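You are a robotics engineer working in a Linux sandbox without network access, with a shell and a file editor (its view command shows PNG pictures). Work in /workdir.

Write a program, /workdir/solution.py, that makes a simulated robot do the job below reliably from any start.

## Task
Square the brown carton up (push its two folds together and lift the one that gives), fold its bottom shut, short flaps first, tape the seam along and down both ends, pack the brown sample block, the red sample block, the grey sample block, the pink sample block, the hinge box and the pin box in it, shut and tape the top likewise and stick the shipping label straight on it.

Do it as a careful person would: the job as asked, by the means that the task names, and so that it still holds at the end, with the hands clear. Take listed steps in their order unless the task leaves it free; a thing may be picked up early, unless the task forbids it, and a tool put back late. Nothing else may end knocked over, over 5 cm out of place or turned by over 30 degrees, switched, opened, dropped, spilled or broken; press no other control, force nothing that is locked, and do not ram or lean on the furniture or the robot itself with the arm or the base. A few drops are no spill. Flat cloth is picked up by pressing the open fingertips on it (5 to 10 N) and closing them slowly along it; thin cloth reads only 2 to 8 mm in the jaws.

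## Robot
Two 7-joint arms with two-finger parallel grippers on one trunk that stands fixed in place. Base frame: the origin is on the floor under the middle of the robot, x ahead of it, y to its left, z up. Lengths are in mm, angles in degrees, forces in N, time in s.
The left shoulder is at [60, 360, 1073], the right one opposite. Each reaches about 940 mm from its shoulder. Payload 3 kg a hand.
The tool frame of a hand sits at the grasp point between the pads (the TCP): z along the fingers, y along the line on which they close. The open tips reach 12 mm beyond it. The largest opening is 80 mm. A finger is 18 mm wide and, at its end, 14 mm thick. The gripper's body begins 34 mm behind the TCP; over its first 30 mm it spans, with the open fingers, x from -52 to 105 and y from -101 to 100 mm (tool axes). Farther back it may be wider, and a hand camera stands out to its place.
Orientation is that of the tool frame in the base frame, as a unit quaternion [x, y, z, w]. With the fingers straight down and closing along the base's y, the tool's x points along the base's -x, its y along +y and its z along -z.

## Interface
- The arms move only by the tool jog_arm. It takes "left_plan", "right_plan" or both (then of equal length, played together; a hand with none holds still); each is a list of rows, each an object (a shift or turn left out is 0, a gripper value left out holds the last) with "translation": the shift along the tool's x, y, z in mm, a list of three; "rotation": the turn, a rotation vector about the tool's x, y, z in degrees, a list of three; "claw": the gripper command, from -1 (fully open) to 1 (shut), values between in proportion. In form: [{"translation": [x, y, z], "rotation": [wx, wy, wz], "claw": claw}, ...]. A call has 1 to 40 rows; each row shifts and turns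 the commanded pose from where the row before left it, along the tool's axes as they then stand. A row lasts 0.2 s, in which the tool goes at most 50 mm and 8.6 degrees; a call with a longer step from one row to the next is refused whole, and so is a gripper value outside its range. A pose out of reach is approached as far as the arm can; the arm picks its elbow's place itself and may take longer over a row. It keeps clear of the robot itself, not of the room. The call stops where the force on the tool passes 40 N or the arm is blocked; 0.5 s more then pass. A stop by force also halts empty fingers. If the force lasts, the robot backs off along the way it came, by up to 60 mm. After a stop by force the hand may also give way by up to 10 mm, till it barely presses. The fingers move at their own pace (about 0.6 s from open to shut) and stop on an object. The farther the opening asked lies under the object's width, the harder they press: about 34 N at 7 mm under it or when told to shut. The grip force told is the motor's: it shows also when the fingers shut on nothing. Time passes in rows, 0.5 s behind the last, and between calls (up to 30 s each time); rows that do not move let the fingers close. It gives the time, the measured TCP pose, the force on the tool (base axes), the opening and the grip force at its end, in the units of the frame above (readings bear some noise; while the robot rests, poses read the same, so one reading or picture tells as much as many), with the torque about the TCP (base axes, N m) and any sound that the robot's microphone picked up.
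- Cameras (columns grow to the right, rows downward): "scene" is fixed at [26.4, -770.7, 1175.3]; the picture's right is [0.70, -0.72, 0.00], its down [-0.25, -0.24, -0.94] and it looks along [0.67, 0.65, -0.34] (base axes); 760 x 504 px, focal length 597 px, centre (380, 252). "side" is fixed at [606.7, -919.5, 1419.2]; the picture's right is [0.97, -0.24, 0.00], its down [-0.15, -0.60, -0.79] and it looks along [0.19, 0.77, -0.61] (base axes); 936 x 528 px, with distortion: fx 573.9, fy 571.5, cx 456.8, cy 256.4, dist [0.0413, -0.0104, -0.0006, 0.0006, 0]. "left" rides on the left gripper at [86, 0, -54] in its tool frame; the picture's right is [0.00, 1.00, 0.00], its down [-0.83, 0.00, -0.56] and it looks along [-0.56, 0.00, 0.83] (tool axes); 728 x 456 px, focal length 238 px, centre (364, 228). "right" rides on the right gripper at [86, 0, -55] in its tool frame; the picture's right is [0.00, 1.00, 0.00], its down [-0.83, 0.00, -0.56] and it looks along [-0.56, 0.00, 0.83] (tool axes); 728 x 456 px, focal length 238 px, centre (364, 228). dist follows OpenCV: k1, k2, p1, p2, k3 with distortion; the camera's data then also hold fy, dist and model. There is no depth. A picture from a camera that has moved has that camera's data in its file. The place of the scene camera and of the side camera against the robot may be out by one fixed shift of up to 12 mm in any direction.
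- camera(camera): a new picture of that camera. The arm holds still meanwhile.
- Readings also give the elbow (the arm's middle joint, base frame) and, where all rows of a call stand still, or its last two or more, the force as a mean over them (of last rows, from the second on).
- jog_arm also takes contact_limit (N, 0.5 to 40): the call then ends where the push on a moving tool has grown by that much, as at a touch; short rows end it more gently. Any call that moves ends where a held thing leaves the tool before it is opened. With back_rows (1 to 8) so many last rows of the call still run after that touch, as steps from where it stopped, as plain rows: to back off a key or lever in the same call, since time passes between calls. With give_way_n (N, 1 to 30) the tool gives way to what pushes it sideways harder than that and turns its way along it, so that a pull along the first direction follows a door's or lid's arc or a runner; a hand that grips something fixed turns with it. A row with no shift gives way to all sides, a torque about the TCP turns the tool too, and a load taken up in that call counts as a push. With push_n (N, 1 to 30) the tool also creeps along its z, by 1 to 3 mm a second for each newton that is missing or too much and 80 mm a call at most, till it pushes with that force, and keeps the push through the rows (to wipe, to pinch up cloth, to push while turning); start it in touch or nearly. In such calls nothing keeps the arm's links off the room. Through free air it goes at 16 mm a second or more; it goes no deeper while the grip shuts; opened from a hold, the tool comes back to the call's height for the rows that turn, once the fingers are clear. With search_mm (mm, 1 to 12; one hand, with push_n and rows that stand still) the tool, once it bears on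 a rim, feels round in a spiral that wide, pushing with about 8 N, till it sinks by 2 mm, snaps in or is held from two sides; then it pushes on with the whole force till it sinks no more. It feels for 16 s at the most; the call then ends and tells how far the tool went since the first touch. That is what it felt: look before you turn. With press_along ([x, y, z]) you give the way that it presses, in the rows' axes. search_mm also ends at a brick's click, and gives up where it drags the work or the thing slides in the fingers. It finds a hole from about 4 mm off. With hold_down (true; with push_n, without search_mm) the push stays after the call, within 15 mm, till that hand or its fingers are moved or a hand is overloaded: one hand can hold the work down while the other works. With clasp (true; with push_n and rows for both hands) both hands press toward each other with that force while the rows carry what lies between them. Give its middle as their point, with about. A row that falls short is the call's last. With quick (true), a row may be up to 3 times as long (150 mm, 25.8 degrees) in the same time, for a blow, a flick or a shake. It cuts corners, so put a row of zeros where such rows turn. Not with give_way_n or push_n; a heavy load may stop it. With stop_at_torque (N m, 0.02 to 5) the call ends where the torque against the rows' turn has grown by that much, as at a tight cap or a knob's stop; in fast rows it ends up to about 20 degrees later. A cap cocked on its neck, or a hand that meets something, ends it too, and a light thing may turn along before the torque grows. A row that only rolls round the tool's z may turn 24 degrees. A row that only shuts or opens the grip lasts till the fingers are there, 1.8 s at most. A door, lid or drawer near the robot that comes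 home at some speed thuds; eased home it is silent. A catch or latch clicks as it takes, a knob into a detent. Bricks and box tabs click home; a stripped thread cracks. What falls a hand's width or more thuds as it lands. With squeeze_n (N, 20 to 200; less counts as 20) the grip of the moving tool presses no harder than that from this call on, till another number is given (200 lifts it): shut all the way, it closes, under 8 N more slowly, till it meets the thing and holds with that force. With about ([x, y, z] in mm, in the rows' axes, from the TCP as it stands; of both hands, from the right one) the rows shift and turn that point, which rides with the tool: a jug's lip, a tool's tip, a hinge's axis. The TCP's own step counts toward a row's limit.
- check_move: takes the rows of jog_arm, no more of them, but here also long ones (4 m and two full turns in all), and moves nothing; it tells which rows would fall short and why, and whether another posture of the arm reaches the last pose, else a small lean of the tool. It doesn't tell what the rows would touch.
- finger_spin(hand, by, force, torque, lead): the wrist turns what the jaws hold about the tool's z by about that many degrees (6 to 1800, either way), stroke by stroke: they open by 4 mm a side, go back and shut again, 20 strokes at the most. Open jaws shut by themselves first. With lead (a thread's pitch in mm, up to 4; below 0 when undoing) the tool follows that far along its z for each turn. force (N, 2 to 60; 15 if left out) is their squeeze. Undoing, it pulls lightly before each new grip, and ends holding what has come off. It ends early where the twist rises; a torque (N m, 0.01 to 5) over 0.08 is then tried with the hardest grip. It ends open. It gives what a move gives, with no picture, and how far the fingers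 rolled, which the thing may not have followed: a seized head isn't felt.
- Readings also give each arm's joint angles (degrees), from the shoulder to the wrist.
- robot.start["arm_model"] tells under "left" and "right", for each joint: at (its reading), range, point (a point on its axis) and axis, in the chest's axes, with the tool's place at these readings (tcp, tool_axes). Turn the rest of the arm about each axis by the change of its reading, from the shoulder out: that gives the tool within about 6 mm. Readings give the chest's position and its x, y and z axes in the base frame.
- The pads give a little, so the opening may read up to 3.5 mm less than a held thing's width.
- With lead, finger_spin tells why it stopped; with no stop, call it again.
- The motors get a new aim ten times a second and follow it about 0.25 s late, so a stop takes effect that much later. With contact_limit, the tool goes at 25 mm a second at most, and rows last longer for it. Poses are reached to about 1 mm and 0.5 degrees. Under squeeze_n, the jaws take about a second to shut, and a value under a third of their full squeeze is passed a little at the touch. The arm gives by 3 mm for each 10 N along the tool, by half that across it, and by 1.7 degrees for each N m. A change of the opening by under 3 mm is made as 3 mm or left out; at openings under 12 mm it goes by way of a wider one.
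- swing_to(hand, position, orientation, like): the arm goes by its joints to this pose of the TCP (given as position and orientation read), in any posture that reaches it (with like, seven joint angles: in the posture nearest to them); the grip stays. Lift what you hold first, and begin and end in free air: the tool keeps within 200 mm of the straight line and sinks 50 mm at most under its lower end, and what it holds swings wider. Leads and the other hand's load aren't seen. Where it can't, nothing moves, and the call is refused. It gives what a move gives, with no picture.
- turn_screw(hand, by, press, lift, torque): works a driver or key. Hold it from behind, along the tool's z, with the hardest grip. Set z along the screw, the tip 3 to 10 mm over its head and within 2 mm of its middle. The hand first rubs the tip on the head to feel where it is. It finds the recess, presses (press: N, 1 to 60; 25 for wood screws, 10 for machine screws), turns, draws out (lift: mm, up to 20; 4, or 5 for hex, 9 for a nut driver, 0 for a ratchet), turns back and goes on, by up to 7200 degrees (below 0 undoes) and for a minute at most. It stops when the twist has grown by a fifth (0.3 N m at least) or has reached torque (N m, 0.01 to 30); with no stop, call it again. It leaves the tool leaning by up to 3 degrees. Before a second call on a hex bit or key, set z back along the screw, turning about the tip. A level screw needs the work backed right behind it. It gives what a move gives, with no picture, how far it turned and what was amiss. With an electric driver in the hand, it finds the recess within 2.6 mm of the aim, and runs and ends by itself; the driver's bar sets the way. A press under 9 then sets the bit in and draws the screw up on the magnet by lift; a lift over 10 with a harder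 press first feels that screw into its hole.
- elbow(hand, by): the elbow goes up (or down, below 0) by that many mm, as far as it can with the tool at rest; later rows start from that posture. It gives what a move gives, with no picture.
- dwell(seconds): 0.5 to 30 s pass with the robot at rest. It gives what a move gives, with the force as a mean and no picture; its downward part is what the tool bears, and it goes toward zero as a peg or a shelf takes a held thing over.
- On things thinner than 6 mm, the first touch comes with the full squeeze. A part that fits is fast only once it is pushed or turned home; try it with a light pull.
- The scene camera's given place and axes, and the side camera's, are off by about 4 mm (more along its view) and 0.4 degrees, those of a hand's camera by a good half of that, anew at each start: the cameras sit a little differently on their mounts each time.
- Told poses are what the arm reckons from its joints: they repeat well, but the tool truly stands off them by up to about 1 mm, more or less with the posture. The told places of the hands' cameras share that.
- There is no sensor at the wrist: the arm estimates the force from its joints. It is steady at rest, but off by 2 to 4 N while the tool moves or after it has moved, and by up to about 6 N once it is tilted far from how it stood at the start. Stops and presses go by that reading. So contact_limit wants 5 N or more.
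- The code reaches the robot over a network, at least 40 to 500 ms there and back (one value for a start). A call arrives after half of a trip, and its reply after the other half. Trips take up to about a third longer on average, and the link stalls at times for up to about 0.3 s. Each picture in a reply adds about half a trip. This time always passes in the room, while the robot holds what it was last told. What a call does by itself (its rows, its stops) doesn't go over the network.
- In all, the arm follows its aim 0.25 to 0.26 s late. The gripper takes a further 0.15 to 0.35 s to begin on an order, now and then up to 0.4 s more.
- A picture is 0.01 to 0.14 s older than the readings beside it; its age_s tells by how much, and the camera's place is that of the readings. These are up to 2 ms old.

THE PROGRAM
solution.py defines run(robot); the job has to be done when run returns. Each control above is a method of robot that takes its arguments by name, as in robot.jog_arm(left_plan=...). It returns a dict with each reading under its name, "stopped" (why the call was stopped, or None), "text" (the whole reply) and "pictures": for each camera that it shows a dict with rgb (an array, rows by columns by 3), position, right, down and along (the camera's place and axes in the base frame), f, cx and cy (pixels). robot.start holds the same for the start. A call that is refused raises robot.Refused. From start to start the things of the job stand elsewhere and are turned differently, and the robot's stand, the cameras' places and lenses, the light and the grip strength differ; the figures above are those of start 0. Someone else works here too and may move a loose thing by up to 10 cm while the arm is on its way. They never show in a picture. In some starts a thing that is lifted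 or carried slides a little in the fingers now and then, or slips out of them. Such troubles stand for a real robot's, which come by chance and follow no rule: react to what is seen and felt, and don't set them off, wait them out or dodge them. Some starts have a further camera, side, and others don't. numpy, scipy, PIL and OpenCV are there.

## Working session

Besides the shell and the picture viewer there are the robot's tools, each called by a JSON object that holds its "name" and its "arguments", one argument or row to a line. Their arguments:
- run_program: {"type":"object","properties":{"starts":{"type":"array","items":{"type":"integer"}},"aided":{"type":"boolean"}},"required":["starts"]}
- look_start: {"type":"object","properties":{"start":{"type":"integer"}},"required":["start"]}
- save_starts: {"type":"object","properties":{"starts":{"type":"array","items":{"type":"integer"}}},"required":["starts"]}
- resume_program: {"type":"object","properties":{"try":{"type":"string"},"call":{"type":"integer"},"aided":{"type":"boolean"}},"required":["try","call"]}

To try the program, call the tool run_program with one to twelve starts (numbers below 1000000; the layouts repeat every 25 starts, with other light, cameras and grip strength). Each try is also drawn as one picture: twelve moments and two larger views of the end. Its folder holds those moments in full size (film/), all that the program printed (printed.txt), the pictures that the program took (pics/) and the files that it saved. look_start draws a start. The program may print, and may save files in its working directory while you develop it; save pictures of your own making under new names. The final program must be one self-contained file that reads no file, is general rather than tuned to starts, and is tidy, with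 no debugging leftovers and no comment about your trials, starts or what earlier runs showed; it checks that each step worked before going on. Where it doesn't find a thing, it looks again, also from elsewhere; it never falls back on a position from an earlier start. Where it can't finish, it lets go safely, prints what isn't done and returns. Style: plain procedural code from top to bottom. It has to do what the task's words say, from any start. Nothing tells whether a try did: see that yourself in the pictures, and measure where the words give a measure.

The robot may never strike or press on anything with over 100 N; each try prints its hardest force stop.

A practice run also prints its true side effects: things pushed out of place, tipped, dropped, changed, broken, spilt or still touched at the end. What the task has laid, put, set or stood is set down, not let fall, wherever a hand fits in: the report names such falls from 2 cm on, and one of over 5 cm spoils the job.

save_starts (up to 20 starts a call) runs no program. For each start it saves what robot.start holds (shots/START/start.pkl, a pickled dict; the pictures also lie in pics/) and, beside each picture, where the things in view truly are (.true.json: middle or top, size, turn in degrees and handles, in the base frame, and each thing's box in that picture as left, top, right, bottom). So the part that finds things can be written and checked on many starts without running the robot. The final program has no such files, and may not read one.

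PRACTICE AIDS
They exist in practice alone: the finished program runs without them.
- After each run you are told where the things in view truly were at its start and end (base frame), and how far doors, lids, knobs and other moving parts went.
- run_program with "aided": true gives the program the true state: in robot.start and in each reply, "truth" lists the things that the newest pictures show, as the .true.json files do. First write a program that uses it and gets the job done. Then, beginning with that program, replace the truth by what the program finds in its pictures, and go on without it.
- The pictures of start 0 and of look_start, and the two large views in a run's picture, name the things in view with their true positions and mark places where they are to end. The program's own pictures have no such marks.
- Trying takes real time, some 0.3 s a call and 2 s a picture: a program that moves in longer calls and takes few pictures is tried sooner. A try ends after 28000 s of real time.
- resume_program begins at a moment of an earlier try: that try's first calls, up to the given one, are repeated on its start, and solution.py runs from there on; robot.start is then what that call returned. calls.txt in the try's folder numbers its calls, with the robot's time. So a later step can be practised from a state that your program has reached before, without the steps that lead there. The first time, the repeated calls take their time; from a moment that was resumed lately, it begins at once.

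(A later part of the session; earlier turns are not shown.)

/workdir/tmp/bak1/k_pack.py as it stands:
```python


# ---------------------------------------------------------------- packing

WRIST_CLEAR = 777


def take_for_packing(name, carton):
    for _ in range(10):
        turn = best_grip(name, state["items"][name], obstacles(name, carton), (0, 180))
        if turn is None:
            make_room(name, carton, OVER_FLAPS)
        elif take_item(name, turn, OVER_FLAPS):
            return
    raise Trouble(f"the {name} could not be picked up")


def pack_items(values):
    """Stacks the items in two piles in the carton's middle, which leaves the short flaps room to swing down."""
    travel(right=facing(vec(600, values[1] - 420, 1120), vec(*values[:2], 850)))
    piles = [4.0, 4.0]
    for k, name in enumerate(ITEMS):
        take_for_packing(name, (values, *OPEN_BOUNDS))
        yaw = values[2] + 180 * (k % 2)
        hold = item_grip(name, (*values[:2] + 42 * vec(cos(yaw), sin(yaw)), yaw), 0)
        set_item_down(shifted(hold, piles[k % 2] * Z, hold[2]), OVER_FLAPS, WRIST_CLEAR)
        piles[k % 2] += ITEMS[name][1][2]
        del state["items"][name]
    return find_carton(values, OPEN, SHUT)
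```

```bash
cd /workdir && cat src/e_gun.py src/f_items.py src/k_pack.py
```

```text
# ---------------------------------------------------------------- the tape gun

GUN_PARK = vec(630, -760, 0)
GUN_GRIP = vec(62, 0, 31)


def gun_grip(values):
    """The grip on the gun that lies at values: from above, on the handle, close to the roll."""
    turn = rot(Z, values[2])
    return vec(*values[:2], TABLE) + turn @ GUN_GRIP, turn @ DOWN


def handle_in_hand():
    """How deep the gun's handle lies between the fingers and how it is tilted there, as the hand's camera sees it."""
    pic = look("right")
    position, turn = measured("right")
    handle = cuboid((-50, -11, 15), (62, 11, 43)) - GUN_GRIP

    def shape(values):
        return [handle @ (turn @ DOWN @ rot(Y, values[1])).T + position + values[0] * turn[:, 2]]

    return fit(shape, (0, 0), (10, 10), [(pic, colour_mask(pic, "red"))], (16, 8, 4))[0]


def gun_sits_well():
    return 17 < opening("right") < 24 and np.abs(handle_in_hand() - state["handle"]).max() < 4


def find_gun():
    """Looks for the gun from above where it was last, and else from further up."""
    for attempt in range(8):
        above = shifted(gun_grip(state["gun"]), vec(-30, 0, 150), 50)
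        above[0][0] = min(above[0][0], 60 + np.sqrt(max(750 ** 2 - (above[0][1] + 360) ** 2, 0)))
        close = attempt % 4 < 2
        travel(right=above if close else (vec(660, -400 - 200 * (attempt % 2), 1050), rot(Y, 15) @ DOWN, 50))
        values, quality = see_gun(look("right"))
        if quality > 0.5:
            moved = np.linalg.norm(values[:2] - state["gun"][:2]) > 25
            state["gun"] = values
            if close and not moved:
                return values
    raise Trouble("the tape gun was not found")


def pull_gun_near(values):
    """Slides a gun that lies too far off toward the robot, by the end of its handle."""
    hold = shifted(gun_grip(values), rot(Z, values[2]) @ (-100 * X))
    travel(right=shifted(hold, 70 * Z))
    if not move(right=hold, contact_limit=15):
        grip("right", 0, squeeze_n=200)
        move(right=shifted(hold, vec(-35, 0, 1)), speed=60)
        grip("right", 50)
        state["gun"] = values - 35 * X
    rise("right", TABLE + 150)


def take_gun():
    for _ in range(7):
        values = find_gun()
        hold = gun_grip(values)
        if leeway("right", hold) < 20:
            pull_gun_near(values)
            continue
        state.setdefault("gun's place", values)
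        move(right=[shifted(hold, 70 * Z), shifted(hold, 35 * Z)])
        if not move(right=hold, contact_limit=15):
            grip("right", 0, squeeze_n=200)
            state["handle"], state["right", "load"] = handle_in_hand(), values
            move(right=shifted(hold, 45 * Z), speed=40)
            if gun_sits_well():
                return
            put_gun(values)
        rise("right", TABLE + 150)
    raise Trouble("the tape gun could not be picked up")


def put_gun(values):
    """Lays the gun down by feel, as it may have slid in the fingers."""
    hold = gun_grip(values)
    if opening("right") > 10:
        travel(right=shifted(hold, 45 * Z))
        move(right=hold, contact_limit=10, speed=20)
        state["gun"] = values
    grip("right", 50)
    state["right", "load"] = None
    rise("right", TABLE + 150)


def carry_gun_off(values):
    """Takes the gun from over the carton to the table, at values."""
    travel(right=shifted(gun_grip(GUN_PARK), 200 * Z))
    put_gun(values)


def move_gun(goal, lies_well):
    for _ in range(4):
        if lies_well(find_gun()):
            return
        take_gun()
        put_gun(goal)
    raise Trouble("the tape gun could not be laid in its place")


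def park_gun():
    """Lays the gun out of the carton's way."""
    move_gun(GUN_PARK, lambda values: values[1] < GUN_PARK[1] + 30)


def put_gun_back():
    place = state["gun's place"]
    move_gun(place, lambda values: np.linalg.norm(values[:2] - place[:2]) < 25 and abs(values[2] - place[2]) < 12)


# ---------------------------------------------------------------- handling the items

PACKING_PLACE = vec(608, -175, 0)
FLAT_BOUNDS, OPEN_BOUNDS = ((-136, -205, 0), (136, 205, 12)), ((-92, -127, 0), (92, 127, 192))
OFF_MIDDLE = 15.5
OVER_FLAPS = 990


def item_points(name, place):
    return placed([lattice(*item_bounds(name))], *place)[0]


def obstacles(name, carton):
    """What stands round an item, each as (place, lower corner, upper corner)."""
    others = [(place, *item_bounds(other)) for other, place in state["items"].items() if other != name]
    return others + [(state["label"], (-35, -62, 0), (87, 62, 77)), (state["label"], (-60, -41, 70), (0, 41, 77)), carton]


def clearance(points, boxes):
    gaps = []
    for place, low, high in boxes:
        local = (points - vec(*place[:2], TABLE)) @ rot(Z, place[2])
        gaps.append(np.linalg.norm(np.maximum(np.maximum(low - local, local - high), 0), axis=1).min())
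    return min(gaps)


def hand_room(pose, boxes):
    """How far the left hand keeps off the boxes in that pose and above it; 0 if the arm can't take it."""
    points = hand_points(*pose)
    room = clearance(np.vstack([points, points + 40 * Z]), boxes)
    fits = room > 3.5 and points[:, 2].min() > TABLE + 4 and all(reachable("left", shifted(pose, lift * Z)) for lift in (0, 110))
    return room if fits else 0


def item_grip(name, place, turn):
    """The left hand's open grip on the item at place, turned against it by turn.

    Only the grips across its width, with turn 0 or 180, fit into the carton.
    """
    length, width, height = ITEMS[name][1]
    axes, lengthwise = rot(Z, place[2] + turn), bool(turn % 180)
    position = vec(*place[:2], TABLE + 12 + 0.5 * height) - (0 if lengthwise else OFF_MIDDLE) * axes[:, 0]
    return position, axes @ DOWN, 80 if lengthwise else width + 14


def best_grip(name, place, boxes, turns=(0, 180, 90, 270)):
    """The turn of the grip that suits best, or None if none has room."""
    rooms = {turn: hand_room(item_grip(name, place, turn), boxes) for turn in turns}
    turn = max(turns, key=lambda turn: rooms[turn] * (0.01 if turn % 180 else 1))
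    return turn if rooms[turn] else None


def on_table(points):
    return points[:, 0].min() > TABLE_FRONT + 10 and points[:, 1].max() < state["table end"] - 10


def free_place(name, turn, boxes, keep_off=None):
    """The nearest place out of the carton's way where the item can be put down and, if possible, be taken for packing."""
    here = state["items"][name][:2]
    spots = [vec(x, y) for x in range(580, 830, 15) for y in range(30, 420, 15)]
    spots = sorted((spot for spot in spots if np.linalg.norm(spot - here) > 10), key=lambda spot: np.linalg.norm(spot - here))
    if keep_off is not None:
        spots = [spot for spot in spots if np.linalg.norm(spot - keep_off) > max(140, np.linalg.norm(here - keep_off) + 40)]
    later = boxes[:-1] + [(PACKING_PLACE, *OPEN_BOUNDS)]
    for margin, room in ((32, 8), (24, 6), (12, 3), (8, -1)):
        for place in (vec(*spot, yaw) for spot in spots for yaw in (90, 0, 270, 180)):
            points = item_points(name, place)
            if (on_table(points) and clearance(points, boxes) > margin and hand_room(item_grip(name, place, turn), boxes) > margin / 4
                    and max(hand_room(item_grip(name, place, turn), later) for turn in (0, 180)) > room):
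                return place
    return None


def best_drag(name, boxes):
    """A pose of the fingertips on the item and a shift that brings it where it can be gripped, or None."""
    place = state["items"][name]
    points = item_points(name, place)
    touches = [(vec(*place[:2], TABLE + ITEMS[name][1][2] + 12 * cos(pitch) + 9 * abs(sin(pitch))), rot(Z, yaw) @ rot(Y, pitch) @ DOWN, 16)
               for pitch in (0, -14, 20, 36) for yaw in range(0, 360, 20)]
    touches = sorted(((min(hand_room(touch, boxes), 15) - 0.02 * k, k, touch) for k, touch in enumerate(touches)), reverse=True)
    least = min(5, clearance(points, boxes) - 1)
    for length in range(20, 170, 15):
        for shift in (length * vec(cos(heading), sin(heading), 0) for heading in range(0, 360, 15)):
            steps = np.linspace(0 * shift, shift, length // 15 + 2)
            if not on_table(points + shift) or clearance(np.vstack([points + step for step in steps]), boxes) <= max(least, 0):
                continue
            if max(hand_room(item_grip(name, place + shift, turn), boxes) for turn in (0, 180, 90, 270)) > 8:
                for room, _, touch in touches[:8]:
                    if room > 0 and all(hand_room(shifted(touch, step, touch[2]), boxes) for step in steps[1:]):
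                        return touch, shift
    return None


def find_items(names):
    """Looks over the table again for these items."""
    missing = list(names)
    for x, y, pitch, yaw in ((670, 110, 8, 0), (690, 220, 15, 15), (670, 20, 8, -15), (600, 120, 0, 0)):
        rise("left", OVER_FLAPS)
        travel(left=(vec(x, y, 1030), rot(Z, yaw) @ rot(Y, pitch) @ DOWN, 80))
        pic = look("left")
        for name in list(missing):
            place, quality = see_item(pic, name, ITEM_AREA)
            if quality > 0.6:
                state["items"][name] = place
                missing.remove(name)
        if not missing:
            return
    raise Trouble(f"the {missing[0]} was not found")


def approach_item(name, pose, height):
    """Comes down over the item and looks. Tells whether it still lies there, and else finds all items anew."""
    place = state["items"][name]
    travel(left=shifted(pose, (height - pose[0][2]) * Z, 80))
    move(left=shifted(pose, 90 * Z))
    settle("left")
    seen, quality = see_item(look("left"), name, (place[0] - 70, place[0] + 70, place[1] - 70, place[1] + 70))
    seen[2] = place[2] + wrap(seen[2] - place[2], 180)
    if quality > 0.5 and np.abs(seen - place).max() < 10:
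        state["items"][name] = seen
        return True
    find_items(state["items"])
    return False


def holds_item(name, turn):
    return abs(opening("left") + 1 - ITEMS[name][1][0 if turn % 180 else 1]) < 4


def set_item_down(hold, height, lowest=TABLE):
    """Sets the held item down by feel, at about the pose hold but not under lowest, lets go and rises to height."""
    move(left=shifted(hold, max(16, lowest + 8 - hold[0][2]) * Z), speed=120)
    settle("left")
    move(left=shifted(hold, max(-5, lowest - hold[0][2]) * Z), contact_limit=6, speed=20)
    grip("left", hold[2])
    state["left", "load"] = None
    move(left=shifted(aim("left"), 30 * Z), speed=80)
    rise("left", height)


def bring_item(name, turn, goal, height):
    """Picks the item up and brings it over the pose goal, at height. Tells whether it is then in the hand."""
    if not approach_item(name, item_grip(name, state["items"][name], turn), height):
        return False
    hold = item_grip(name, state["items"][name], turn)
    move(left=[shifted(hold, 60 * Z, hold[2]), shifted(hold, 28 * Z)], speed=120)
    if not move(left=hold, contact_limit=7):
        grip("left", 0, squeeze_n=20)
        state["left", "load"] = hold
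        move(left=shifted(hold, 15 * Z), speed=40)
        if not holds_item(name, turn):
            set_item_down(hold, height)
        rise("left", height)
        if holds_item(name, turn) and state["left", "load"]:
            travel(left=shifted(goal, (height - goal[0][2]) * Z))
            settle("left")
            if holds_item(name, turn):
                return True
    state["left", "load"] = None
    find_items(state["items"])
    return False


def carry_item(name, turn, place, height):
    goal = item_grip(name, place, turn)
    if bring_item(name, turn, goal, height):
        set_item_down(goal, height)
        state["items"][name] = place


def drag_item(name, touch, shift, height):
    if approach_item(name, touch, height):
        touch = (vec(*state["items"][name][:2], touch[0][2]), *touch[1:])
        move(left=[shifted(touch, 50 * Z, touch[2]), shifted(touch, 10 * Z)], speed=100)
        move(left=shifted(touch, -6 * Z), contact_limit=6, speed=20)
        move(left=[shifted(aim("left"), -1.5 * Z), shifted(aim("left"), shift - 1.5 * Z)], speed=50)
        rise("left", height)
        state["items"][name] = state["items"][name] + shift


def make_room(name, carton, height):
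    """Takes one step toward a good place for the item: carries it there, drags it free, or moves a neighbour off."""
    here = state["items"][name][:2]
    for other in sorted(state["items"], key=lambda other: np.linalg.norm(state["items"][other][:2] - here)):
        boxes = obstacles(other, carton)
        turn = best_grip(other, state["items"][other], boxes)
        place = None if turn is None else free_place(other, turn, boxes, None if other == name else here)
        if place is not None:
            return carry_item(other, turn, place, height)
        drag = turn is None and best_drag(other, boxes)
        if drag:
            return drag_item(other, *drag, height)
    raise Trouble(f"there is no room to get at the {name}")


def clear_carton_area():
    """Moves the items that lie where the carton is to be worked on."""
    for _ in range(16):
        in_the_way = [name for name, place in state["items"].items() if item_points(name, place)[:, 1].min() < -22]
        if not in_the_way:
            return
        make_room(min(in_the_way, key=lambda name: state["items"][name][0]), (state["carton"], *FLAT_BOUNDS), 880)
    raise Trouble("the table could not be cleared for the carton")


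# ---------------------------------------------------------------- packing

WRIST_OVER_FLAPS = 777


def packing_grip(name):
    """The grip on the item where it belongs: in two piles in the carton's middle, which leaves the short flaps room to swing down."""
    names, values = list(ITEMS), state["carton"]
    k = names.index(name)
    yaw = values[2] + 180 * (k % 2)
    hold = item_grip(name, (*values[:2] + 42 * vec(cos(yaw), sin(yaw)), yaw), 0)
    return shifted(hold, (4 + sum(ITEMS[under][1][2] for under in names[k % 2:k:2])) * Z, hold[2])


def bring_for_packing(name):
    carton = (state["carton"], *OPEN_BOUNDS)
    for _ in range(12):
        turn = best_grip(name, state["items"][name], obstacles(name, carton), (0, 180))
        if turn is None:
            make_room(name, carton, OVER_FLAPS)
        elif bring_item(name, turn, packing_grip(name), OVER_FLAPS):
            return
    raise Trouble(f"the {name} could not be picked up")


def watch_carton():
    """Where the right hand's camera sees the open carton."""
    pic, values = look("right"), state["carton"]
    return fit(lambda place: carton_shape([*place, *values[2:]], SHUT), values[:2], (20, 20), [(pic, colour_mask(pic, "brown"))], (16, 8, 4))[0]


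def pack_items():
    """The left hand packs, while the right hand's camera watches that the carton stays where it is."""
    if not carton_is_at(PACKING_PLACE):
        carry_by_flaps(PACKING_PLACE, SHUT)
    values = state["carton"]
    travel(right=facing("right", vec(600, values[1] - 420, 1120), vec(*values[:2], 850)))
    find_items(state["items"])
    before = watch_carton()
    for name in list(state["items"]):
        bring_for_packing(name)
        if np.linalg.norm(watch_carton() - before) > 6:
            raise Trouble("the carton has been moved")
        set_item_down(packing_grip(name), OVER_FLAPS, WRIST_OVER_FLAPS)
        del state["items"][name]
    find_carton(values, OPEN, SHUT)
```

```bash
cd /workdir && cat src/g_square.py src/h_flaps.py src/j_turn.py
```

```text
# ---------------------------------------------------------------- squaring the carton up

SQUARING_PLACE = vec(675, -300, 0)
TAPING_PLACE = vec(685, -270, 48)
SIDEWAYS = tool(-Z, Y)


def find_flat_carton():
    for lift in (0, 60, 120):
        travel(right=(vec(state["carton"][0] - 30, state["carton"][1] - 20, 1040 + lift), rot(Y, 18) @ DOWN, 80))
        values, quality = see_flat_carton(look("right"))
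        if quality > 0.5:
            state["carton"] = values
            return values
    raise Trouble("the flat carton was not found")


def slide_flat_carton():
    """Slides the flat carton under the fingertips to where both hands can get at its folds."""
    for _ in range(5):
        x, y, yaw = find_flat_carton()
        way = vec(*(SQUARING_PLACE[:2] - (x, y)), 0)
        if np.linalg.norm(way) < 15:
            return
        touch = (vec(x, y, TABLE + 30) + 30 * unit(way), rot(Z, yaw) @ DOWN, 60)
        travel(right=shifted(touch, 30 * Z, 60))
        move(right=shifted(touch, -16 * Z), contact_limit=8)
        move(right=[shifted(aim("right"), -3.5 * Z), shifted(aim("right"), way - 3.5 * Z)], speed=80)
        rise("right", TABLE + 100)
    raise Trouble("the flat carton could not be slid into place")


def fold_poses(angle, squeeze, place=SQUARING_PLACE):
    """The hands at the two folds, with the short walls raised by angle and the fingers squeeze mm inside the folds.

    The left hand leans away from the rising wall, and the carton slides to the right to make room for that.
    """
    tilt = np.clip(0.8 * (angle - 25), 0, 20)
    lean = rot(X, -tilt) @ SIDEWAYS
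    height = 14.5 + 0.2 * tilt
    slide = np.clip(2 * (angle - 15), 0, 130)
    room = 9
    if angle > 17:
        corners = vec((-52, 0, -34), (-52, 0, -94)) @ lean.T + (height - 3.5) * Z
        room = max(room, *((3.5 - corners[:, 2] * cos(angle)) / sin(angle) - corners[:, 1]))
    left = vec(-20, 205 + room - squeeze - slide, height)
    right = vec(-20, -44 - 170 * cos(angle) - 3 * sin(angle) + squeeze - slide, 11 + 170 * sin(angle))
    origin, turn = vec(*place[:2], TABLE), rot(Z, place[2])
    return {"left": (origin + turn @ left, turn @ lean, 20), "right": (origin + turn @ right, turn @ SIDEWAYS, 20)}


def open_carton():
    """Pushes the folds together and lifts the one that gives, on past square, so that the carton stays open."""
    for _ in range(3):
        slide_flat_carton()
        wide = fold_poses(2, -10, state["carton"])
        travel(*(shifted(wide[hand], 110 * Z, 20) for hand in HANDS))
        move_both([{hand: shifted(wide[hand], 30 * Z) for hand in HANDS}])
        move_both([wide], speed=60)
        move_both([fold_poses(2, 2, state["carton"]), fold_poses(2, 2)], speed=30, turn=10)
        for angle, squeeze in ((2, 15), (8, 15), (14, 10), (20, 7), (30, 5), (45, 3)):
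            move_both([fold_poses(angle, squeeze)], speed=20)
        move_both([fold_poses(angle, 2.5) for angle in (*np.linspace(45, 114, 9), *range(105, 44, -10))], speed=50)
        move(shifted(aim("left"), 10 * Y), shifted(aim("right"), -15 * Y), speed=30)
        move(shifted(aim("left"), vec(0, 30, 200)), shifted(aim("right"), vec(0, -20, 120)))
        values = find_carton((SQUARING_PLACE[0], SQUARING_PLACE[1] - 104, 0, 46), OPEN, OPEN, lying=True)
        if values[3] > 30:
            return
    raise Trouble("the carton did not open")


def stand_carton():
    """Takes the lying carton by its upper flap and stands it on end, bottom up."""
    values = state["carton"]
    middle, axes = carton_pose(values, True, OPEN)
    turn = rot(Z, values[2])
    edge = middle + axes @ vec(85 * sin(values[3]) + 1.75, 0, 135)
    pivot = middle + axes @ vec(-85 * sin(values[3]) - 3.5, 0, -137)

    def pitched(angle):
        return rot(Y, angle) @ rot(Z, 25) @ tool(X, Y)

    def hooked(angle, width):
        return pivot + turn @ rot(Y, angle) @ turn.T @ (edge + turn @ (6 * X) - pivot), turn @ pitched(15), width

    travel(left=REST["left"])
    move(right=glide("right", (edge + turn @ vec(-60, -25, 130), turn @ pitched(45), 36), like=(-30, 7, 15, -150, 110, 130, -5)))
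    move(right=(edge + turn @ vec(-50, -20, 35), turn @ pitched(25)), speed=120)
    move(right=[(edge + turn @ vec(-25, -10, 6), turn @ pitched(15)), hooked(0, 36)], speed=60)
    move(right=[hooked(3, 20), hooked(8, 10), hooked(14, 0)], speed=50)
    grip("right", 0)
    move(right=[(vec(edge[0] + 50, edge[1] + 20, 1040), pitched(40)), (vec(660, -300, 1075), pitched(70)),
                (vec(715, -240, 1040), pitched(90))], speed=100, turn=25)
    move(right=(vec(715, -240, 1008), pitched(90)), speed=50)
    grip("right", 30)
    rise("right", 1100)
    find_carton((645, -245, 0, 55), OPEN, OPEN)


def flap_pinch(place, shear, z, width):
    """Both hands from above on the short flaps of the carton that stands at place, its short walls turned to shear."""
    turn = rot(Z, place[2] + shear - 90) @ DOWN
    return {hand: (vec(*place[:2], z) + rot(Z, place[2]) @ (121.7 * SIDE[hand] * Y), turn, width) for hand in HANDS}


def carry_by_flaps(goal, lower, bends=()):
    """Takes the carton by its short flaps, bends its walls to the angles bends, and sets it down at goal."""
    values = state["carton"]
    start, shears = values[:3], (values[3], *bends)
    z = carton_pose(values, False, lower)[0][2] + 123
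    travel(*flap_pinch(start, shears[0], z + 75, 50).values())
    move_both([flap_pinch(start, shears[0], z, 50)], speed=80)
    move_both([flap_pinch(start, shears[0], z, 0)], squeeze_n=200)
    move_both([flap_pinch(start, shear, z + 5, 0) for shear in shears], turn=25)
    move_both([flap_pinch(place, shears[-1], z + 5, 0) for place in np.linspace(start, goal, 7)[1:]], speed=100, turn=20)
    move_both([flap_pinch(goal, shears[-1], z, 0)])
    move_both([flap_pinch(goal, shears[-1], z, 60)])
    move_both([flap_pinch(goal, shears[-1], z + 75, 60)])
    if abs(find_carton((*goal, 90), OPEN, lower)[3] - 90) > 7:
        raise Trouble("the carton does not stay square")
    if not carton_is_at(goal):
        raise Trouble("the carton slipped while it was carried")


def square_carton():
    """Bends the walls well past square, so that they spring back to square."""
    carry_by_flaps(TAPING_PLACE, OPEN, (135, 94))


# ---------------------------------------------------------------- folding the flaps

def set_rim(values, lower):
    """Notes the frame of the rim that is being worked on: origin in its middle, y along the seam, z up."""
    middle, turn = carton_pose(values, False, lower)
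    state["rim"] = middle + 52 * Z, turn


def at_rim(position, turn, *width):
    origin, axes = state["rim"]
    return (origin + axes @ position, axes @ turn, *width)


def short_flap_poses(y, z, lean):
    return {hand: at_rim(vec(-33, SIDE[hand] * y, z), rot(X, -SIDE[hand] * lean) @ DOWN, 80) for hand in HANDS}


def fold_short_flaps(lower):
    """Each hand's inner finger bends a short flap down against the wall, so that it springs back to level."""
    set_rim(state["carton"], lower)
    travel(*short_flap_poses(190, 125, 0).values())
    move_both([short_flap_poses(190, 75, 0)], speed=100)
    move_both([short_flap_poses(*step) for step in ((135, 72, 0), (128, 50, 6), (128, 18, 12), (128, -5, 12), (131, -24, 5),
                                                    (145, -24, 0), (159, -24, 0), (159, -24, 0))], speed=40)
    move_both([short_flap_poses(*step) for step in ((135, -24, 3), (128, -5, 10), (128, 30, 10), (135, 110, 0))], speed=80)
    if min(find_carton(state["carton"], (0, 0, 90, 90), lower)[6:]) < 75:
        raise Trouble("a short flap stands up again")


def long_flap_poses(far, near, gap=0, y=60):
    """The shut fingertips gap mm off the outsides of the long flaps, when these are folded by the angles far and near."""
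    poses = {}
    for hand, angle, turn in (("left", far, rot(X, -30) @ rot(Y, 30) @ rot(Z, 180) @ DOWN), ("right", near, rot(Y, -28) @ DOWN)):
        s = SIDE[hand]
        along, normal = vec(-s * sin(angle), 0, cos(angle)), vec(s * cos(angle), 0, sin(angle))
        nearest = (cuboid((-9, -14, 12), (9, 14, 12)) @ turn.T @ normal).min()
        poses[hand] = at_rim(vec(85 * s, y, 0) + 62 * along + (2 + gap - nearest) * normal, turn, 0)
    return poses


def fold_long_flaps(lower):
    """Creases the long flaps one after the other, so that one hand can press them shut."""
    set_rim(state["carton"], lower)
    start = long_flap_poses(0, 0, 25)
    travel(*(shifted(start[hand], 90 * Z, 0) for hand in HANDS))
    move_both([start, long_flap_poses(0, 0, 6)], speed=100)
    move_both([long_flap_poses(*angles) for angles in ((0, 0), (10, 10), (20, 20), (35, 35), (50, 50), (65, 45), (78, 40), (88, 35),
                                                       (70, 45), (50, 55), (45, 70), (42, 80), (42, 88))], speed=45)
    end = long_flap_poses(35, 35, 30)
    move_both([long_flap_poses(42, 65), long_flap_poses(42, 42), end, {hand: shifted(end[hand], 60 * Z) for hand in HANDS}], speed=80)
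    if min(find_carton(state["carton"], (42, 42, 90, 90), lower)[4:6]) < 25:
        raise Trouble("a long flap stands up again")


def hold_pose(angle, gap=0):
    """The left hand, near the seam's far end, with a fingertip gap mm off the far flap; once that is shut, the other is on the near flap."""
    along, normal = vec(-sin(angle), 0, cos(angle)), vec(cos(angle), 0, sin(angle))
    return at_rim(vec(67, 95, 15) + 67 * along + (2 + gap) * normal, rot(X, -30) @ rot(Z, -90) @ DOWN, 36)


def pin_pose(angle, gap=0):
    return long_flap_poses(0, angle, gap, -70)["right"]


def hold_flaps_shut(lower):
    """Presses both long flaps shut with the left hand, which stays there.

    The right hand shuts the near flap first and pins the carton with it, or the light carton would slide away.
    """
    set_rim(state["carton"], lower)
    far, near = np.minimum(state["carton"][4:6], 90)
    travel(shifted(hold_pose(far, 15), 60 * Z, 36), shifted(pin_pose(near, 15), 60 * Z, 0))
    settle(*HANDS)
    move([hold_pose(far, 15), hold_pose(far, 2)], [pin_pose(near, 15), pin_pose(near, 2)], speed=60)
    move(right=[pin_pose(angle) for angle in np.linspace(near, 90, 6)] + [pin_pose(90, -9)], speed=40)
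    move(left=[hold_pose(angle) for angle in np.linspace(far, 90, 6)] + [hold_pose(90, -13)], speed=40)
    move(right=[pin_pose(90, 30), shifted(pin_pose(90, 100), state["rim"][1] @ (-40 * Y))], speed=80)
    if measured("left")[0][2] - state["rim"][0][2] > 17:
        raise Trouble("the long flaps would not shut")
    travel(right=facing("right", at_rim(vec(-190, -190, 230), DOWN)[0], state["rim"][0]))
    values, quality = see_carton([look(hand) for hand in HANDS], state["carton"], SHUT, lower)
    if quality < 0.5:
        raise Trouble("the shut carton was not found")
    state["carton"] = values
    set_rim(values, lower)


# ---------------------------------------------------------------- turning the carton over

TURNING_PLACE = vec(640, -240, 0)
LEVEL_POSTURES = ((-10, 45, -20, -100, -115, 125, 25), (-28, 40, 8, -110, 76, 92, -16))


def upright_clasp(place, shear, z, gap):
    """Both hands from above, the sides of their fingers gap mm off the end walls of the carton at place."""
    middle, turn = vec(*place[:2], z), rot(Z, place[2] + shear - 90)
    return {hand: (middle + rot(Z, place[2]) @ (SIDE[hand] * (132.5 + gap) * Y), turn @ tool(-Z, SIDE[hand] * Y), 60) for hand in HANDS}


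def carry_between_hands(goal, lower):
    """Takes the shut carton between both hands and sets it down at goal."""
    values = state["carton"]
    start, shear = values[:3], values[3]
    z = carton_pose(values, False, lower)[0][2] + 35
    travel(*upright_clasp(start, shear, z + 70, 12).values())
    move_both([upright_clasp(start, shear, z, 12)], speed=80)
    settle(*HANDS)
    move_both([upright_clasp(start, shear, z, -2.5), upright_clasp(start, shear, z + 6, -2.5)], speed=25)
    move_both([upright_clasp(place, shear, z + 6, -2.5) for place in np.linspace(start, goal, 8)[1:]], speed=100, turn=25)
    move_both([upright_clasp(goal, shear, z, -2.5), upright_clasp(goal, shear, z, 20)], speed=30)
    move_both([upright_clasp(goal, shear, z + 70, 40)])
    state["carton"] = vec(*goal, *values[3:])


def level_clasp(middle, roll, gap):
    """Both hands nearly level, their fingertips gap mm off the end walls, rolled toward the robot."""
    return {hand: (middle + SIDE[hand] * (137.4 + gap) * Y, rot(Y, -roll) @ tool(vec(0, -SIDE[hand] * sin(75), -cos(75)), Z), 44)
            for hand in HANDS}


def tumble(point, angle, start, goal):
    """Gives the carton, tipped by angle so far, a quarter turn between the hands, which hold it at its point.

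    Its middle goes from start to goal, and its lowest edge stays close to the table.
    """
    corners = np.vstack(carton_parts(90, SHUT, OPEN)) - point

    def held(turned, lift, gap):
        turn = rot(Y, angle + turned)
        middle = start + (goal - start) * np.clip(turned / 30 - 2, 0, 1) + turn @ point
        return level_clasp(vec(*middle[:2], TABLE + lift - (corners @ turn.T)[:, 2].min()), 90 - turned, gap)

    travel(*held(0, 60 if angle else 130, 30 if angle else 70).values(), like=LEVEL_POSTURES)
    move_both([held(0, 0, 12)], speed=80)
    settle(*HANDS)
    move_both([held(0, 0, -3.5), held(0, 8, -3.5)], speed=25)
    move_both([held(turned, 8, -3.5) for turned in range(10, 91, 10)], speed=100, turn=25)
    move_both([held(90, 0, -3.5), held(90, 0, 10)], speed=25)
    move_both([held(90, 60, 30)])


def turn_carton_over():
    carry_between_hands(TURNING_PLACE, OPEN)
    tumble(vec(0, 0, 0), 0, TURNING_PLACE, TURNING_PLACE)
    tumble(vec(-33, 0, -27.5), 90, TURNING_PLACE, PACKING_PLACE)
    move(*(shifted(aim(hand), vec(0, 40 * SIDE[hand], 160)) for hand in HANDS))
    values = find_carton((*PACKING_PLACE, 90), OPEN, SHUT)
    set_rim(values, OPEN)
    if sum(shows_tape(pic, y, 0) for pic in state["views"] for y in range(-90, 91, 30)) > 10:
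        state["shape"] = (SHUT, OPEN, False)
        raise Trouble("the carton is still bottom up")
```

```bash
cd /workdir && cat src/i_tape.py dev/dbg.py dev/r2.py dev/mk.sh dev/dry.sh; cat dev/x1.py
```

```text
# ---------------------------------------------------------------- taping

TAPING_POSTURE = (-10, 45, -10, -75, 105, 108, 140)
END, TOP = 136.5, 13.0
GUN_LENGTH = 175.0


def gun_pose(y, z, lean):
    """The right hand when the gun's roller is at y, z of the rim's frame and its handle trails by lean."""
    u, v = -sin(lean) * Y - cos(lean) * Z, sin(lean) * Z - cos(lean) * Y
    return at_rim(vec(-2, y, z) - state["gun length"] * u + 27 * v, np.column_stack([u, v, np.cross(u, v)]) @ DOWN)


def steady_pose(above, aside=0, back=0):
    """The left hand's shut fingers on the far flap, beside the gun's way."""
    return at_rim(vec(65 + aside, 60 + back, 18 + above), rot(Z, -70) @ rot(X, -42) @ rot(Z, -115) @ DOWN, 0)


def roll(*steps, speed=30):
    """Leads the roller through steps (y, z, lean) and gives what was heard meanwhile."""
    state["heard"], state["roller"] = "", steps[-1]
    move(right=[gun_pose(*step) for step in steps], speed=speed, turn=18)
    if not 17 < opening("right") < 25:
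        raise Trouble("the gun has slipped in the fingers")
    return state["heard"]


def bring_gun():
    """Fetches the gun, and feels with its roller for the carton's top, which tells how far it stands out of the hand."""
    state["gun length"] = GUN_LENGTH
    take_gun()
    move(right=shifted(aim("right"), 100 * Z))
    move(right=glide("right", gun_pose(-175, 60, -30), like=TAPING_POSTURE), speed=150, turn=30)
    state["roller"] = (-95, TOP, -2)
    touch = shifted(gun_pose(*state["roller"]), -45 * state["rim"][1][:, 0])
    move(right=shifted(touch, 30 * Z), speed=100, turn=25)
    if not gun_sits_well() or not move(right=shifted(touch, -12 * Z), contact_limit=6, speed=15):
        raise Trouble("the gun has shifted in the fingers")
    state["gun length"] += aim("right")[0][2] - touch[0][2]
    if abs(state["gun length"] - GUN_LENGTH) > 15:
        raise Trouble("the gun has slid in the fingers")
    move(shifted(aim("left"), (hold_pose(90, -11)[0][2] - aim("left")[0][2]) * Z), shifted(aim("right"), 20 * Z), speed=30)


def take_bearings():
    """Lets the right hand rest in free air, and notes the force that it then feels and its opening."""
    settle("right")
    state["free"] = vec(*state["now"]["right_ft_force"]), opening("right")


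def presses_hard(inward, limit):
    """Whether the gun is pushed back with more than limit, or pries the jaws open."""
    force, width = state["free"]
    return (force - state["now"]["right_ft_force"]) @ state["rim"][1] @ vec(0, *inward) > limit or opening("right") > width + 0.4


def press_on(path, inward, most):
    """Rolls the tape on, stretch by stretch. Where none is heard to unroll, it goes over that stretch again, further inward.

    Gives how much further that was in the end.
    """
    depth = 0
    for stretch in zip(path, path[1:]):
        while "rip" not in roll(*(step + depth * vec(*inward, 0) for step in stretch)):
            if depth >= most or presses_hard(inward, 7):
                break
            depth += 2
    return depth


def let_flaps_go():
    """Takes the left hand from the flaps to just over the place where it steadies the carton."""
    way = [hold_pose(90, 30), shifted(hold_pose(90, 50), state["rim"][1] @ (90 * X), 0)] if opening("left") > 10 else []
    move(left=way + [steady_pose(30, 30)], speed=80)


def roll_tape():
    """Rolls the tape up one end wall, along the seam and down the other end wall, and cuts it there.

    The roller goes round the corners in the air, because it would jam on them.
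    """
    roll((-150, 35, -25), (-155, 0, -38), (-147, -62, -38), speed=70)
    take_bearings()
    press_on([(3.5 - END, z, -38) for z in (-62, -40, -23, -2)], (1, 0), 8)
    roll((-END, 8, -36), (-131, 18, -22), (-118, 20, -2))
    take_bearings()
    press_on([(y, TOP - 1.5, -2) for y in (-118, *range(-110, 0, 20))], (0, -1), 4)
    let_flaps_go()
    move(left=steady_pose(8), speed=80)
    settle("left")
    move(left=steady_pose(-10), speed=30)
    press_on([(y, TOP - 1.5, -2) for y in (*range(-10, 100, 20), 121)], (0, -1), 4)
    roll((125, TOP + 3, 5), (135, TOP + 3, 35), (END + 7, 6, 56), (END + 7, -12, 56))
    take_bearings()
    wall = END - press_on([(END + 1, -12, 56), (END, -14, 56)], (-1, 0), 10)
    roll((wall - 1, -26, 56))
    wall -= press_on([(wall - 1, -26, 56), (wall - 1.5, -48, 56)], (-1, 0), 4)
    for deeper in (1.5, 3.5, 5.5):
        if "snap" in roll((wall - deeper, -55, 56), (wall - deeper, -55, 39), speed=20) or "snap" in roll((wall - deeper, -55, 36)):
            return
    raise Trouble("the tape was not cut")


def draw_back():
    """Takes the left hand and the gun off the carton, wherever they are on it."""
    let_flaps_go()
    move(left=steady_pose(170, 190, 200), speed=120)
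    if state["roller"] is not None:
        y, z, lean = state["roller"]
        if abs(y) > 125:
            y = 172 * np.sign(y)
            move(right=gun_pose(y, z + 2, lean), speed=50)
        move(right=[gun_pose(y, 60, np.clip(lean, -30, 20)), gun_pose(-60, 90, 0)], speed=120, turn=30)


def shows_tape(pic, y, z):
    """Whether the spot y, z of the rim's frame looks more orange than the card beside it."""
    origin, axes = state["rim"]
    spots = project(pic, origin + vec(*((x, y, z) for x in (0, -55, 55))) @ axes.T).astype(np.float32)
    middle, *beside = cv2.remap(cv2.blur(pic["red"] - pic["blue"], (5, 5)), spots[None, :, 0], spots[None, :, 1], cv2.INTER_LINEAR)[0]
    return middle > np.mean(beside) + 0.13


def tape_is_whole():
    origin, axes = state["rim"]
    travel(right=facing("right", origin + axes @ vec(-150, -270, 130), origin - 30 * Z))
    spots = [(y, 0) for y in range(10, 120, 20)] + [(123.5, z) for z in (-12, -28, -46)]
    pics = {hand: look(hand) for hand in HANDS}
    return all(shows_tape(pics[hand], SIDE[hand] * y, z) for hand in HANDS for y, z in spots)


def tape_seam(lower):
    if not carton_is_at(TAPING_PLACE):
        carry_between_hands(TAPING_PLACE, lower)
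        find_carton((*TAPING_PLACE, 90), *state["shape"])
    hold_flaps_shut(lower)
    state["roller"] = None
    try:
        bring_gun()
        roll_tape()
    finally:
        draw_back()
    carry_gun_off(GUN_PARK if lower == OPEN else state["gun's place"])
    set_rim(find_carton(state["carton"], SHUT, lower), lower)
    if min(state["carton"][4:6]) < 80:
        raise Trouble("the tape does not hold the flaps")
    if not tape_is_whole():
        raise Trouble("the tape has a gap")

# ======== debug layer
import pickle, time, traceback
np.set_printoptions(precision=1, suppress=True, linewidth=200)
D = {'calls': 0, 'truth': {}, 'fit': 0}
class Proxy:
    def __init__(s, r): s.r = r; s.start = r.start; s.Refused = r.Refused
    def __getattr__(s, n):
        def f(**kw):
            r = getattr(s.r, n)(**kw); D['calls'] += 1
            if r.get('truth'):
                for t in r['truth']: D['truth'][t['name']] = dict(t, at=r.get('clock', state['now']['clock']))
            if 'left_position' in r:
                ex = [l for l in r['text'].split('\n') if l.strip() and not l.startswith(('clock', 'left_', 'right_', 'chest', 'stopped', 'truth', 'taken', 'left joints', 'right joints', 'stops so far'))]
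                who = [fr.name for fr in traceback.extract_stack() if fr.name not in ('move', 'move_both', 'f', 'travel', 'grip', 'look', 'rise', '<listcomp>', 'w')][-1]
                with open('trace.txt', 'a') as fo:
                    fo.write(f"{D['calls']} {r['clock']} {who} " + ' | '.join(f"{[round(a) for a in r[h + '_position']]} F{r[h + '_ft_force']} T{r[h + '_ft_torque']} o{r[h + '_opening']} q{[round(a) for a in r[h + '_joint angles']]}" for h in HANDS if n == 'jog_arm' and h + '_plan' in kw or n != 'jog_arm' and h in kw.values()) + f" {(r.get('stopped') or '')[:90]} {' / '.join(ex)[:150] if n != 'camera' else 'CAM'}\n")
                if any('leant' in l for l in ex): print('  !', who, [l for l in ex if 'leant' in l])
            return r
        return f
def tr(name): return D['truth'].get(name, {})
def flaps():
    return ' '.join(f"{''.join(w[0] for w in n.split()[2:])}{t['now']:.0f}" for n, t in sorted(D['truth'].items()) if 'now' in t and t['at'] > state['now']['clock'] - 4)
def say(*a): print(f"[{D['calls']} {state['now']['clock']:.0f}s]", *a)
def dump(name, obj):
    D['fit'] += 1; pickle.dump(obj, open(f"{name}{D['calls']:03d}.pkl", 'wb'))
def slim(p): return {k: v for k, v in p.items() if k not in ('red', 'blue', 'light')}
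def keep(): return {k: v for k, v in state.items() if k not in ('robot', 'now', 'views')}
_see_carton = see_carton
def see_carton(pics, guess, upper, lower, lying=False):
    v, q = _see_carton(pics, guess, upper, lower, lying)
    dump('carton', dict(pics=[slim(p) for p in pics], guess=guess, upper=upper, lower=lower, lying=lying, v=v, q=q, truth=dict(D['truth']), state=keep()))
    c = tr('brown carton'); e = ''
    if c and c['at'] > state['now']['clock'] - 4:
        m, R = carton_pose(v, lying, lower); sd = R @ vec(85 * sin(v[3]) + 1.75, -85 * cos(v[3]), 0)
        e = f"err{min((m + k * sd - c['centre'] for k in (1, -1)), key=np.linalg.norm)} yaw{c['yaw']}"
    if not D.get('quiet'): say('carton', v, f'q{q:.2f}', e, flaps())
    return v, q
def checkpoint(name):
    say('==', name); pickle.dump(keep(), open(f'state_{name}.pkl', 'wb'))
def begin(robot, saved=None):
    state.clear(); state.update(pickle.load(open(saved, 'rb')) if saved else {})
    state.update(robot=Proxy(robot), now=dict(robot.start), heard='')
    if not saved: state.update({(h, 'aim'): measured(h) for h in HANDS})
def probe(tag):
    pic = look('right'); dump('gun_' + tag, dict(pic=slim(pic), pose=measured('right'), aim=aim('right'), truth=tr('red tape gun'), state=keep()))
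    g = tr('red tape gun'); p, R = measured('right'); n = state['now']
    say(tag, 'gun', R.T @ (np.array(g['centre']) - p) if g and g['at'] > n['clock'] - 1 else None, 'off', p - aim('right')[0], 'F', n['right_ft_force'], n['left_ft_force'], 'o', n['right_opening'], 'heard', state['heard'].split()); state['heard'] = ''
def guarded(robot, steps, saved=None):
    begin(robot, saved)
    try: steps()
    except Trouble as t: say('TROUBLE', str(t)[:150], [(f.name, f.lineno) for f in traceback.extract_tb(t.__traceback__)][2:-1])
def peek(tag, cam='scene'):
    state['robot'].camera(camera=cam); n = state['now']; c = tr('brown carton'); g = tr('red tape gun'); p, R = measured('right')
    say(tag, 'box', box_in_rim(), flaps(), 'gun', R.T @ (np.array(g['centre']) - p) if g and g['at'] > n['clock'] - 1 else None, 'offR', p - aim('right')[0], 'FR', n['right_ft_force'], 'FL', n['left_ft_force'], 'o', n['right_opening'], state['heard'].split()); state['heard'] = ''
def resumed(robot, steps, path):
    d = pickle.load(open('/workdir/runs/' + path, 'rb')); d = d.get('state', d)
    state.clear(); state.update(d); state.update(robot=Proxy(robot), now=dict(robot.start), heard='')
    if 'clock' not in state['now']: note(state['robot'].dwell(seconds=0.5))
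    state.update({(h, 'aim'): measured(h) for h in HANDS})
    try: steps()
    except Trouble as t: say('TROUBLE', str(t)[:150], [(f.name, f.lineno) for f in traceback.extract_tb(t.__traceback__)][2:-1])
def true_box():
    c = tr('brown carton'); R = rot(Z, c['yaw'] + 90); m = np.array(c['centre'])
    return min((m + k * 86.75 * R[:, 0] for k in (1, -1)), key=lambda q: np.linalg.norm((q - state['rim'][0])[:2])), wrap(c['yaw'] + 90, 180)
def box_in_rim():
    m, yaw = true_box(); o, R = state['rim']
    return vec(*(R.T @ (m - o))[:2], wrap(yaw - np.degrees(np.arctan2(R[1, 0], R[0, 0])), 180))

_run, _persist, _handle, _press_on, _gaps = run, persist, handle_in_hand, press_on, tape_is_whole
def persist(step, *args):
    _persist(step, *args); name = step.__name__ + ('2' if args and args[-1] == SHUT else '')
    pickle.dump(keep(), open(f'state_{name}.pkl', 'wb')); D.setdefault('done', []).append(f"{name}@{D['calls']}")
def handle_in_hand():
    v = _handle(); D.setdefault('handle', []).append(v); return v
def press_on(*a):
    d = _press_on(*a); D.setdefault('depth', []).append(d); return d
def tape_is_whole():
    g = _gaps(); say('whole', g, 'depths', D.pop('depth', ''), 'gun length', round(state['gun length'], 1), 'handle', *D.pop('handle', [])[-3:]); return g
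_draw_back = draw_back
def draw_back():
    _draw_back()
    if opening('right') > 10: say('after cut: handle', _handle() - state['handle'], 'o', opening('right'))
_holds_label = holds_label
def holds_label(hand): r = _holds_label(hand); say('label in hand', r); return r
def run(robot):
    D['quiet'] = True
    try: _run(Proxy(robot))
    finally: say(' '.join(D.get('done', [])[-3:]))
#!/bin/bash
cd /workdir; cat src/[a-y]_*.py $(for f in "$@"; do echo dev/$f; done) > solution.py; python3 -m py_compile solution.py && python3 -m pyflakes solution.py 2>/dev/null | head; echo built $(wc -l < solution.py)
#!/bin/bash
cd /workdir; python3 dev/mock.py ${1:-13} 2>&1 | grep -v "open_carton\|'roll'\|'tape_seam'\|put_gun\|tumble\|find_carton\|fold_short_flaps'" | cut -c1-220 | tail -${2:-12}

def roller_now():
    p, R = measured('right'); o, A = state['rim']; G = A.T @ R @ DOWN.T; u, v = G[:, 0], G[:, 1]
    r = A.T @ (p - o) + state['gun length'] * u - 27 * v
    return r, np.degrees(np.arctan2(-u[1], -u[2]))
def cut_steps():
    d = pickle.load(open('/workdir/runs/070_start13/carton107.pkl', 'rb')); state['carton'] = d['v']
    set_rim(state['carton'], OPEN); state['gun length'] = 171.4
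    r, lean = roller_now(); say(r, lean); R = state['rim'][1]; F0 = np.array(state['now']['right_ft_force']); wall = r[1]
    def go(*p):
        h = roll(p, speed=20); f = R.T @ (state['now']['right_ft_force'] - F0)
        return f"{p[1]:.0f},{p[2]:.0f}:{f[1]:.0f},{f[2]:.0f}{'*' * h.count('rip')}{'SNAP' * h.count('snap')}"
    for z in ZS:
        o = [go(wall, r[2] + z, 56)] 
        for lean in (44, 41, 38, 35, 32):
            o.append(go(wall + 1, r[2] + z, lean))
            if 'SNAP' in o[-1]: break
        print(o)
        if 'SNAP' in o[-1]: break
        go(wall + 1, r[2] + z, 56)
    move(left=steady_pose(30, 30)); state['roller'] = (wall, r[2] + z, 38); draw_back(); look('left')
ZS = (0, 4, 8, 12, 16)
def turn_steps():
    state['robot'].camera(camera='scene')
    corners = np.vstack(carton_parts(90, SHUT, OPEN)); start = TURNING_PLACE
    def held(turned, lift, gap):
        turn = rot(Y, turned)
        return level_clasp(vec(*start[:2], TABLE + lift - (corners @ turn.T)[:, 2].min()), 90 - turned, gap)
    def pk(t):
        state['robot'].camera(camera='scene'); look('right'); c = tr('brown carton'); n = state['now']; say(t, c.get('centre'), c.get('yaw'), c.get('tilt'), n['left_ft_force'], n['right_ft_force'])
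    travel(*held(0, 60, 30).values(), like=LEVEL_POSTURES)
    move_both([held(0, 0, 12)], speed=80); settle(*HANDS); pk('free')
    move_both([held(0, 0, -3.5), held(0, 8, -3.5)], speed=25); pk(0)
    for t in (20, 40, 60, 90):
        move_both([held(t - 10, 8, -3.5), held(t, 8, -3.5)], speed=100, turn=25); pk(t)
def run(robot):
    if robot.start['clock'] < 450: resumed(robot, cut_steps, '070_start13/state_fold_long_flaps.pkl')
    else: resumed(robot, turn_steps, '070_start5/state_park_gun.pkl')
```

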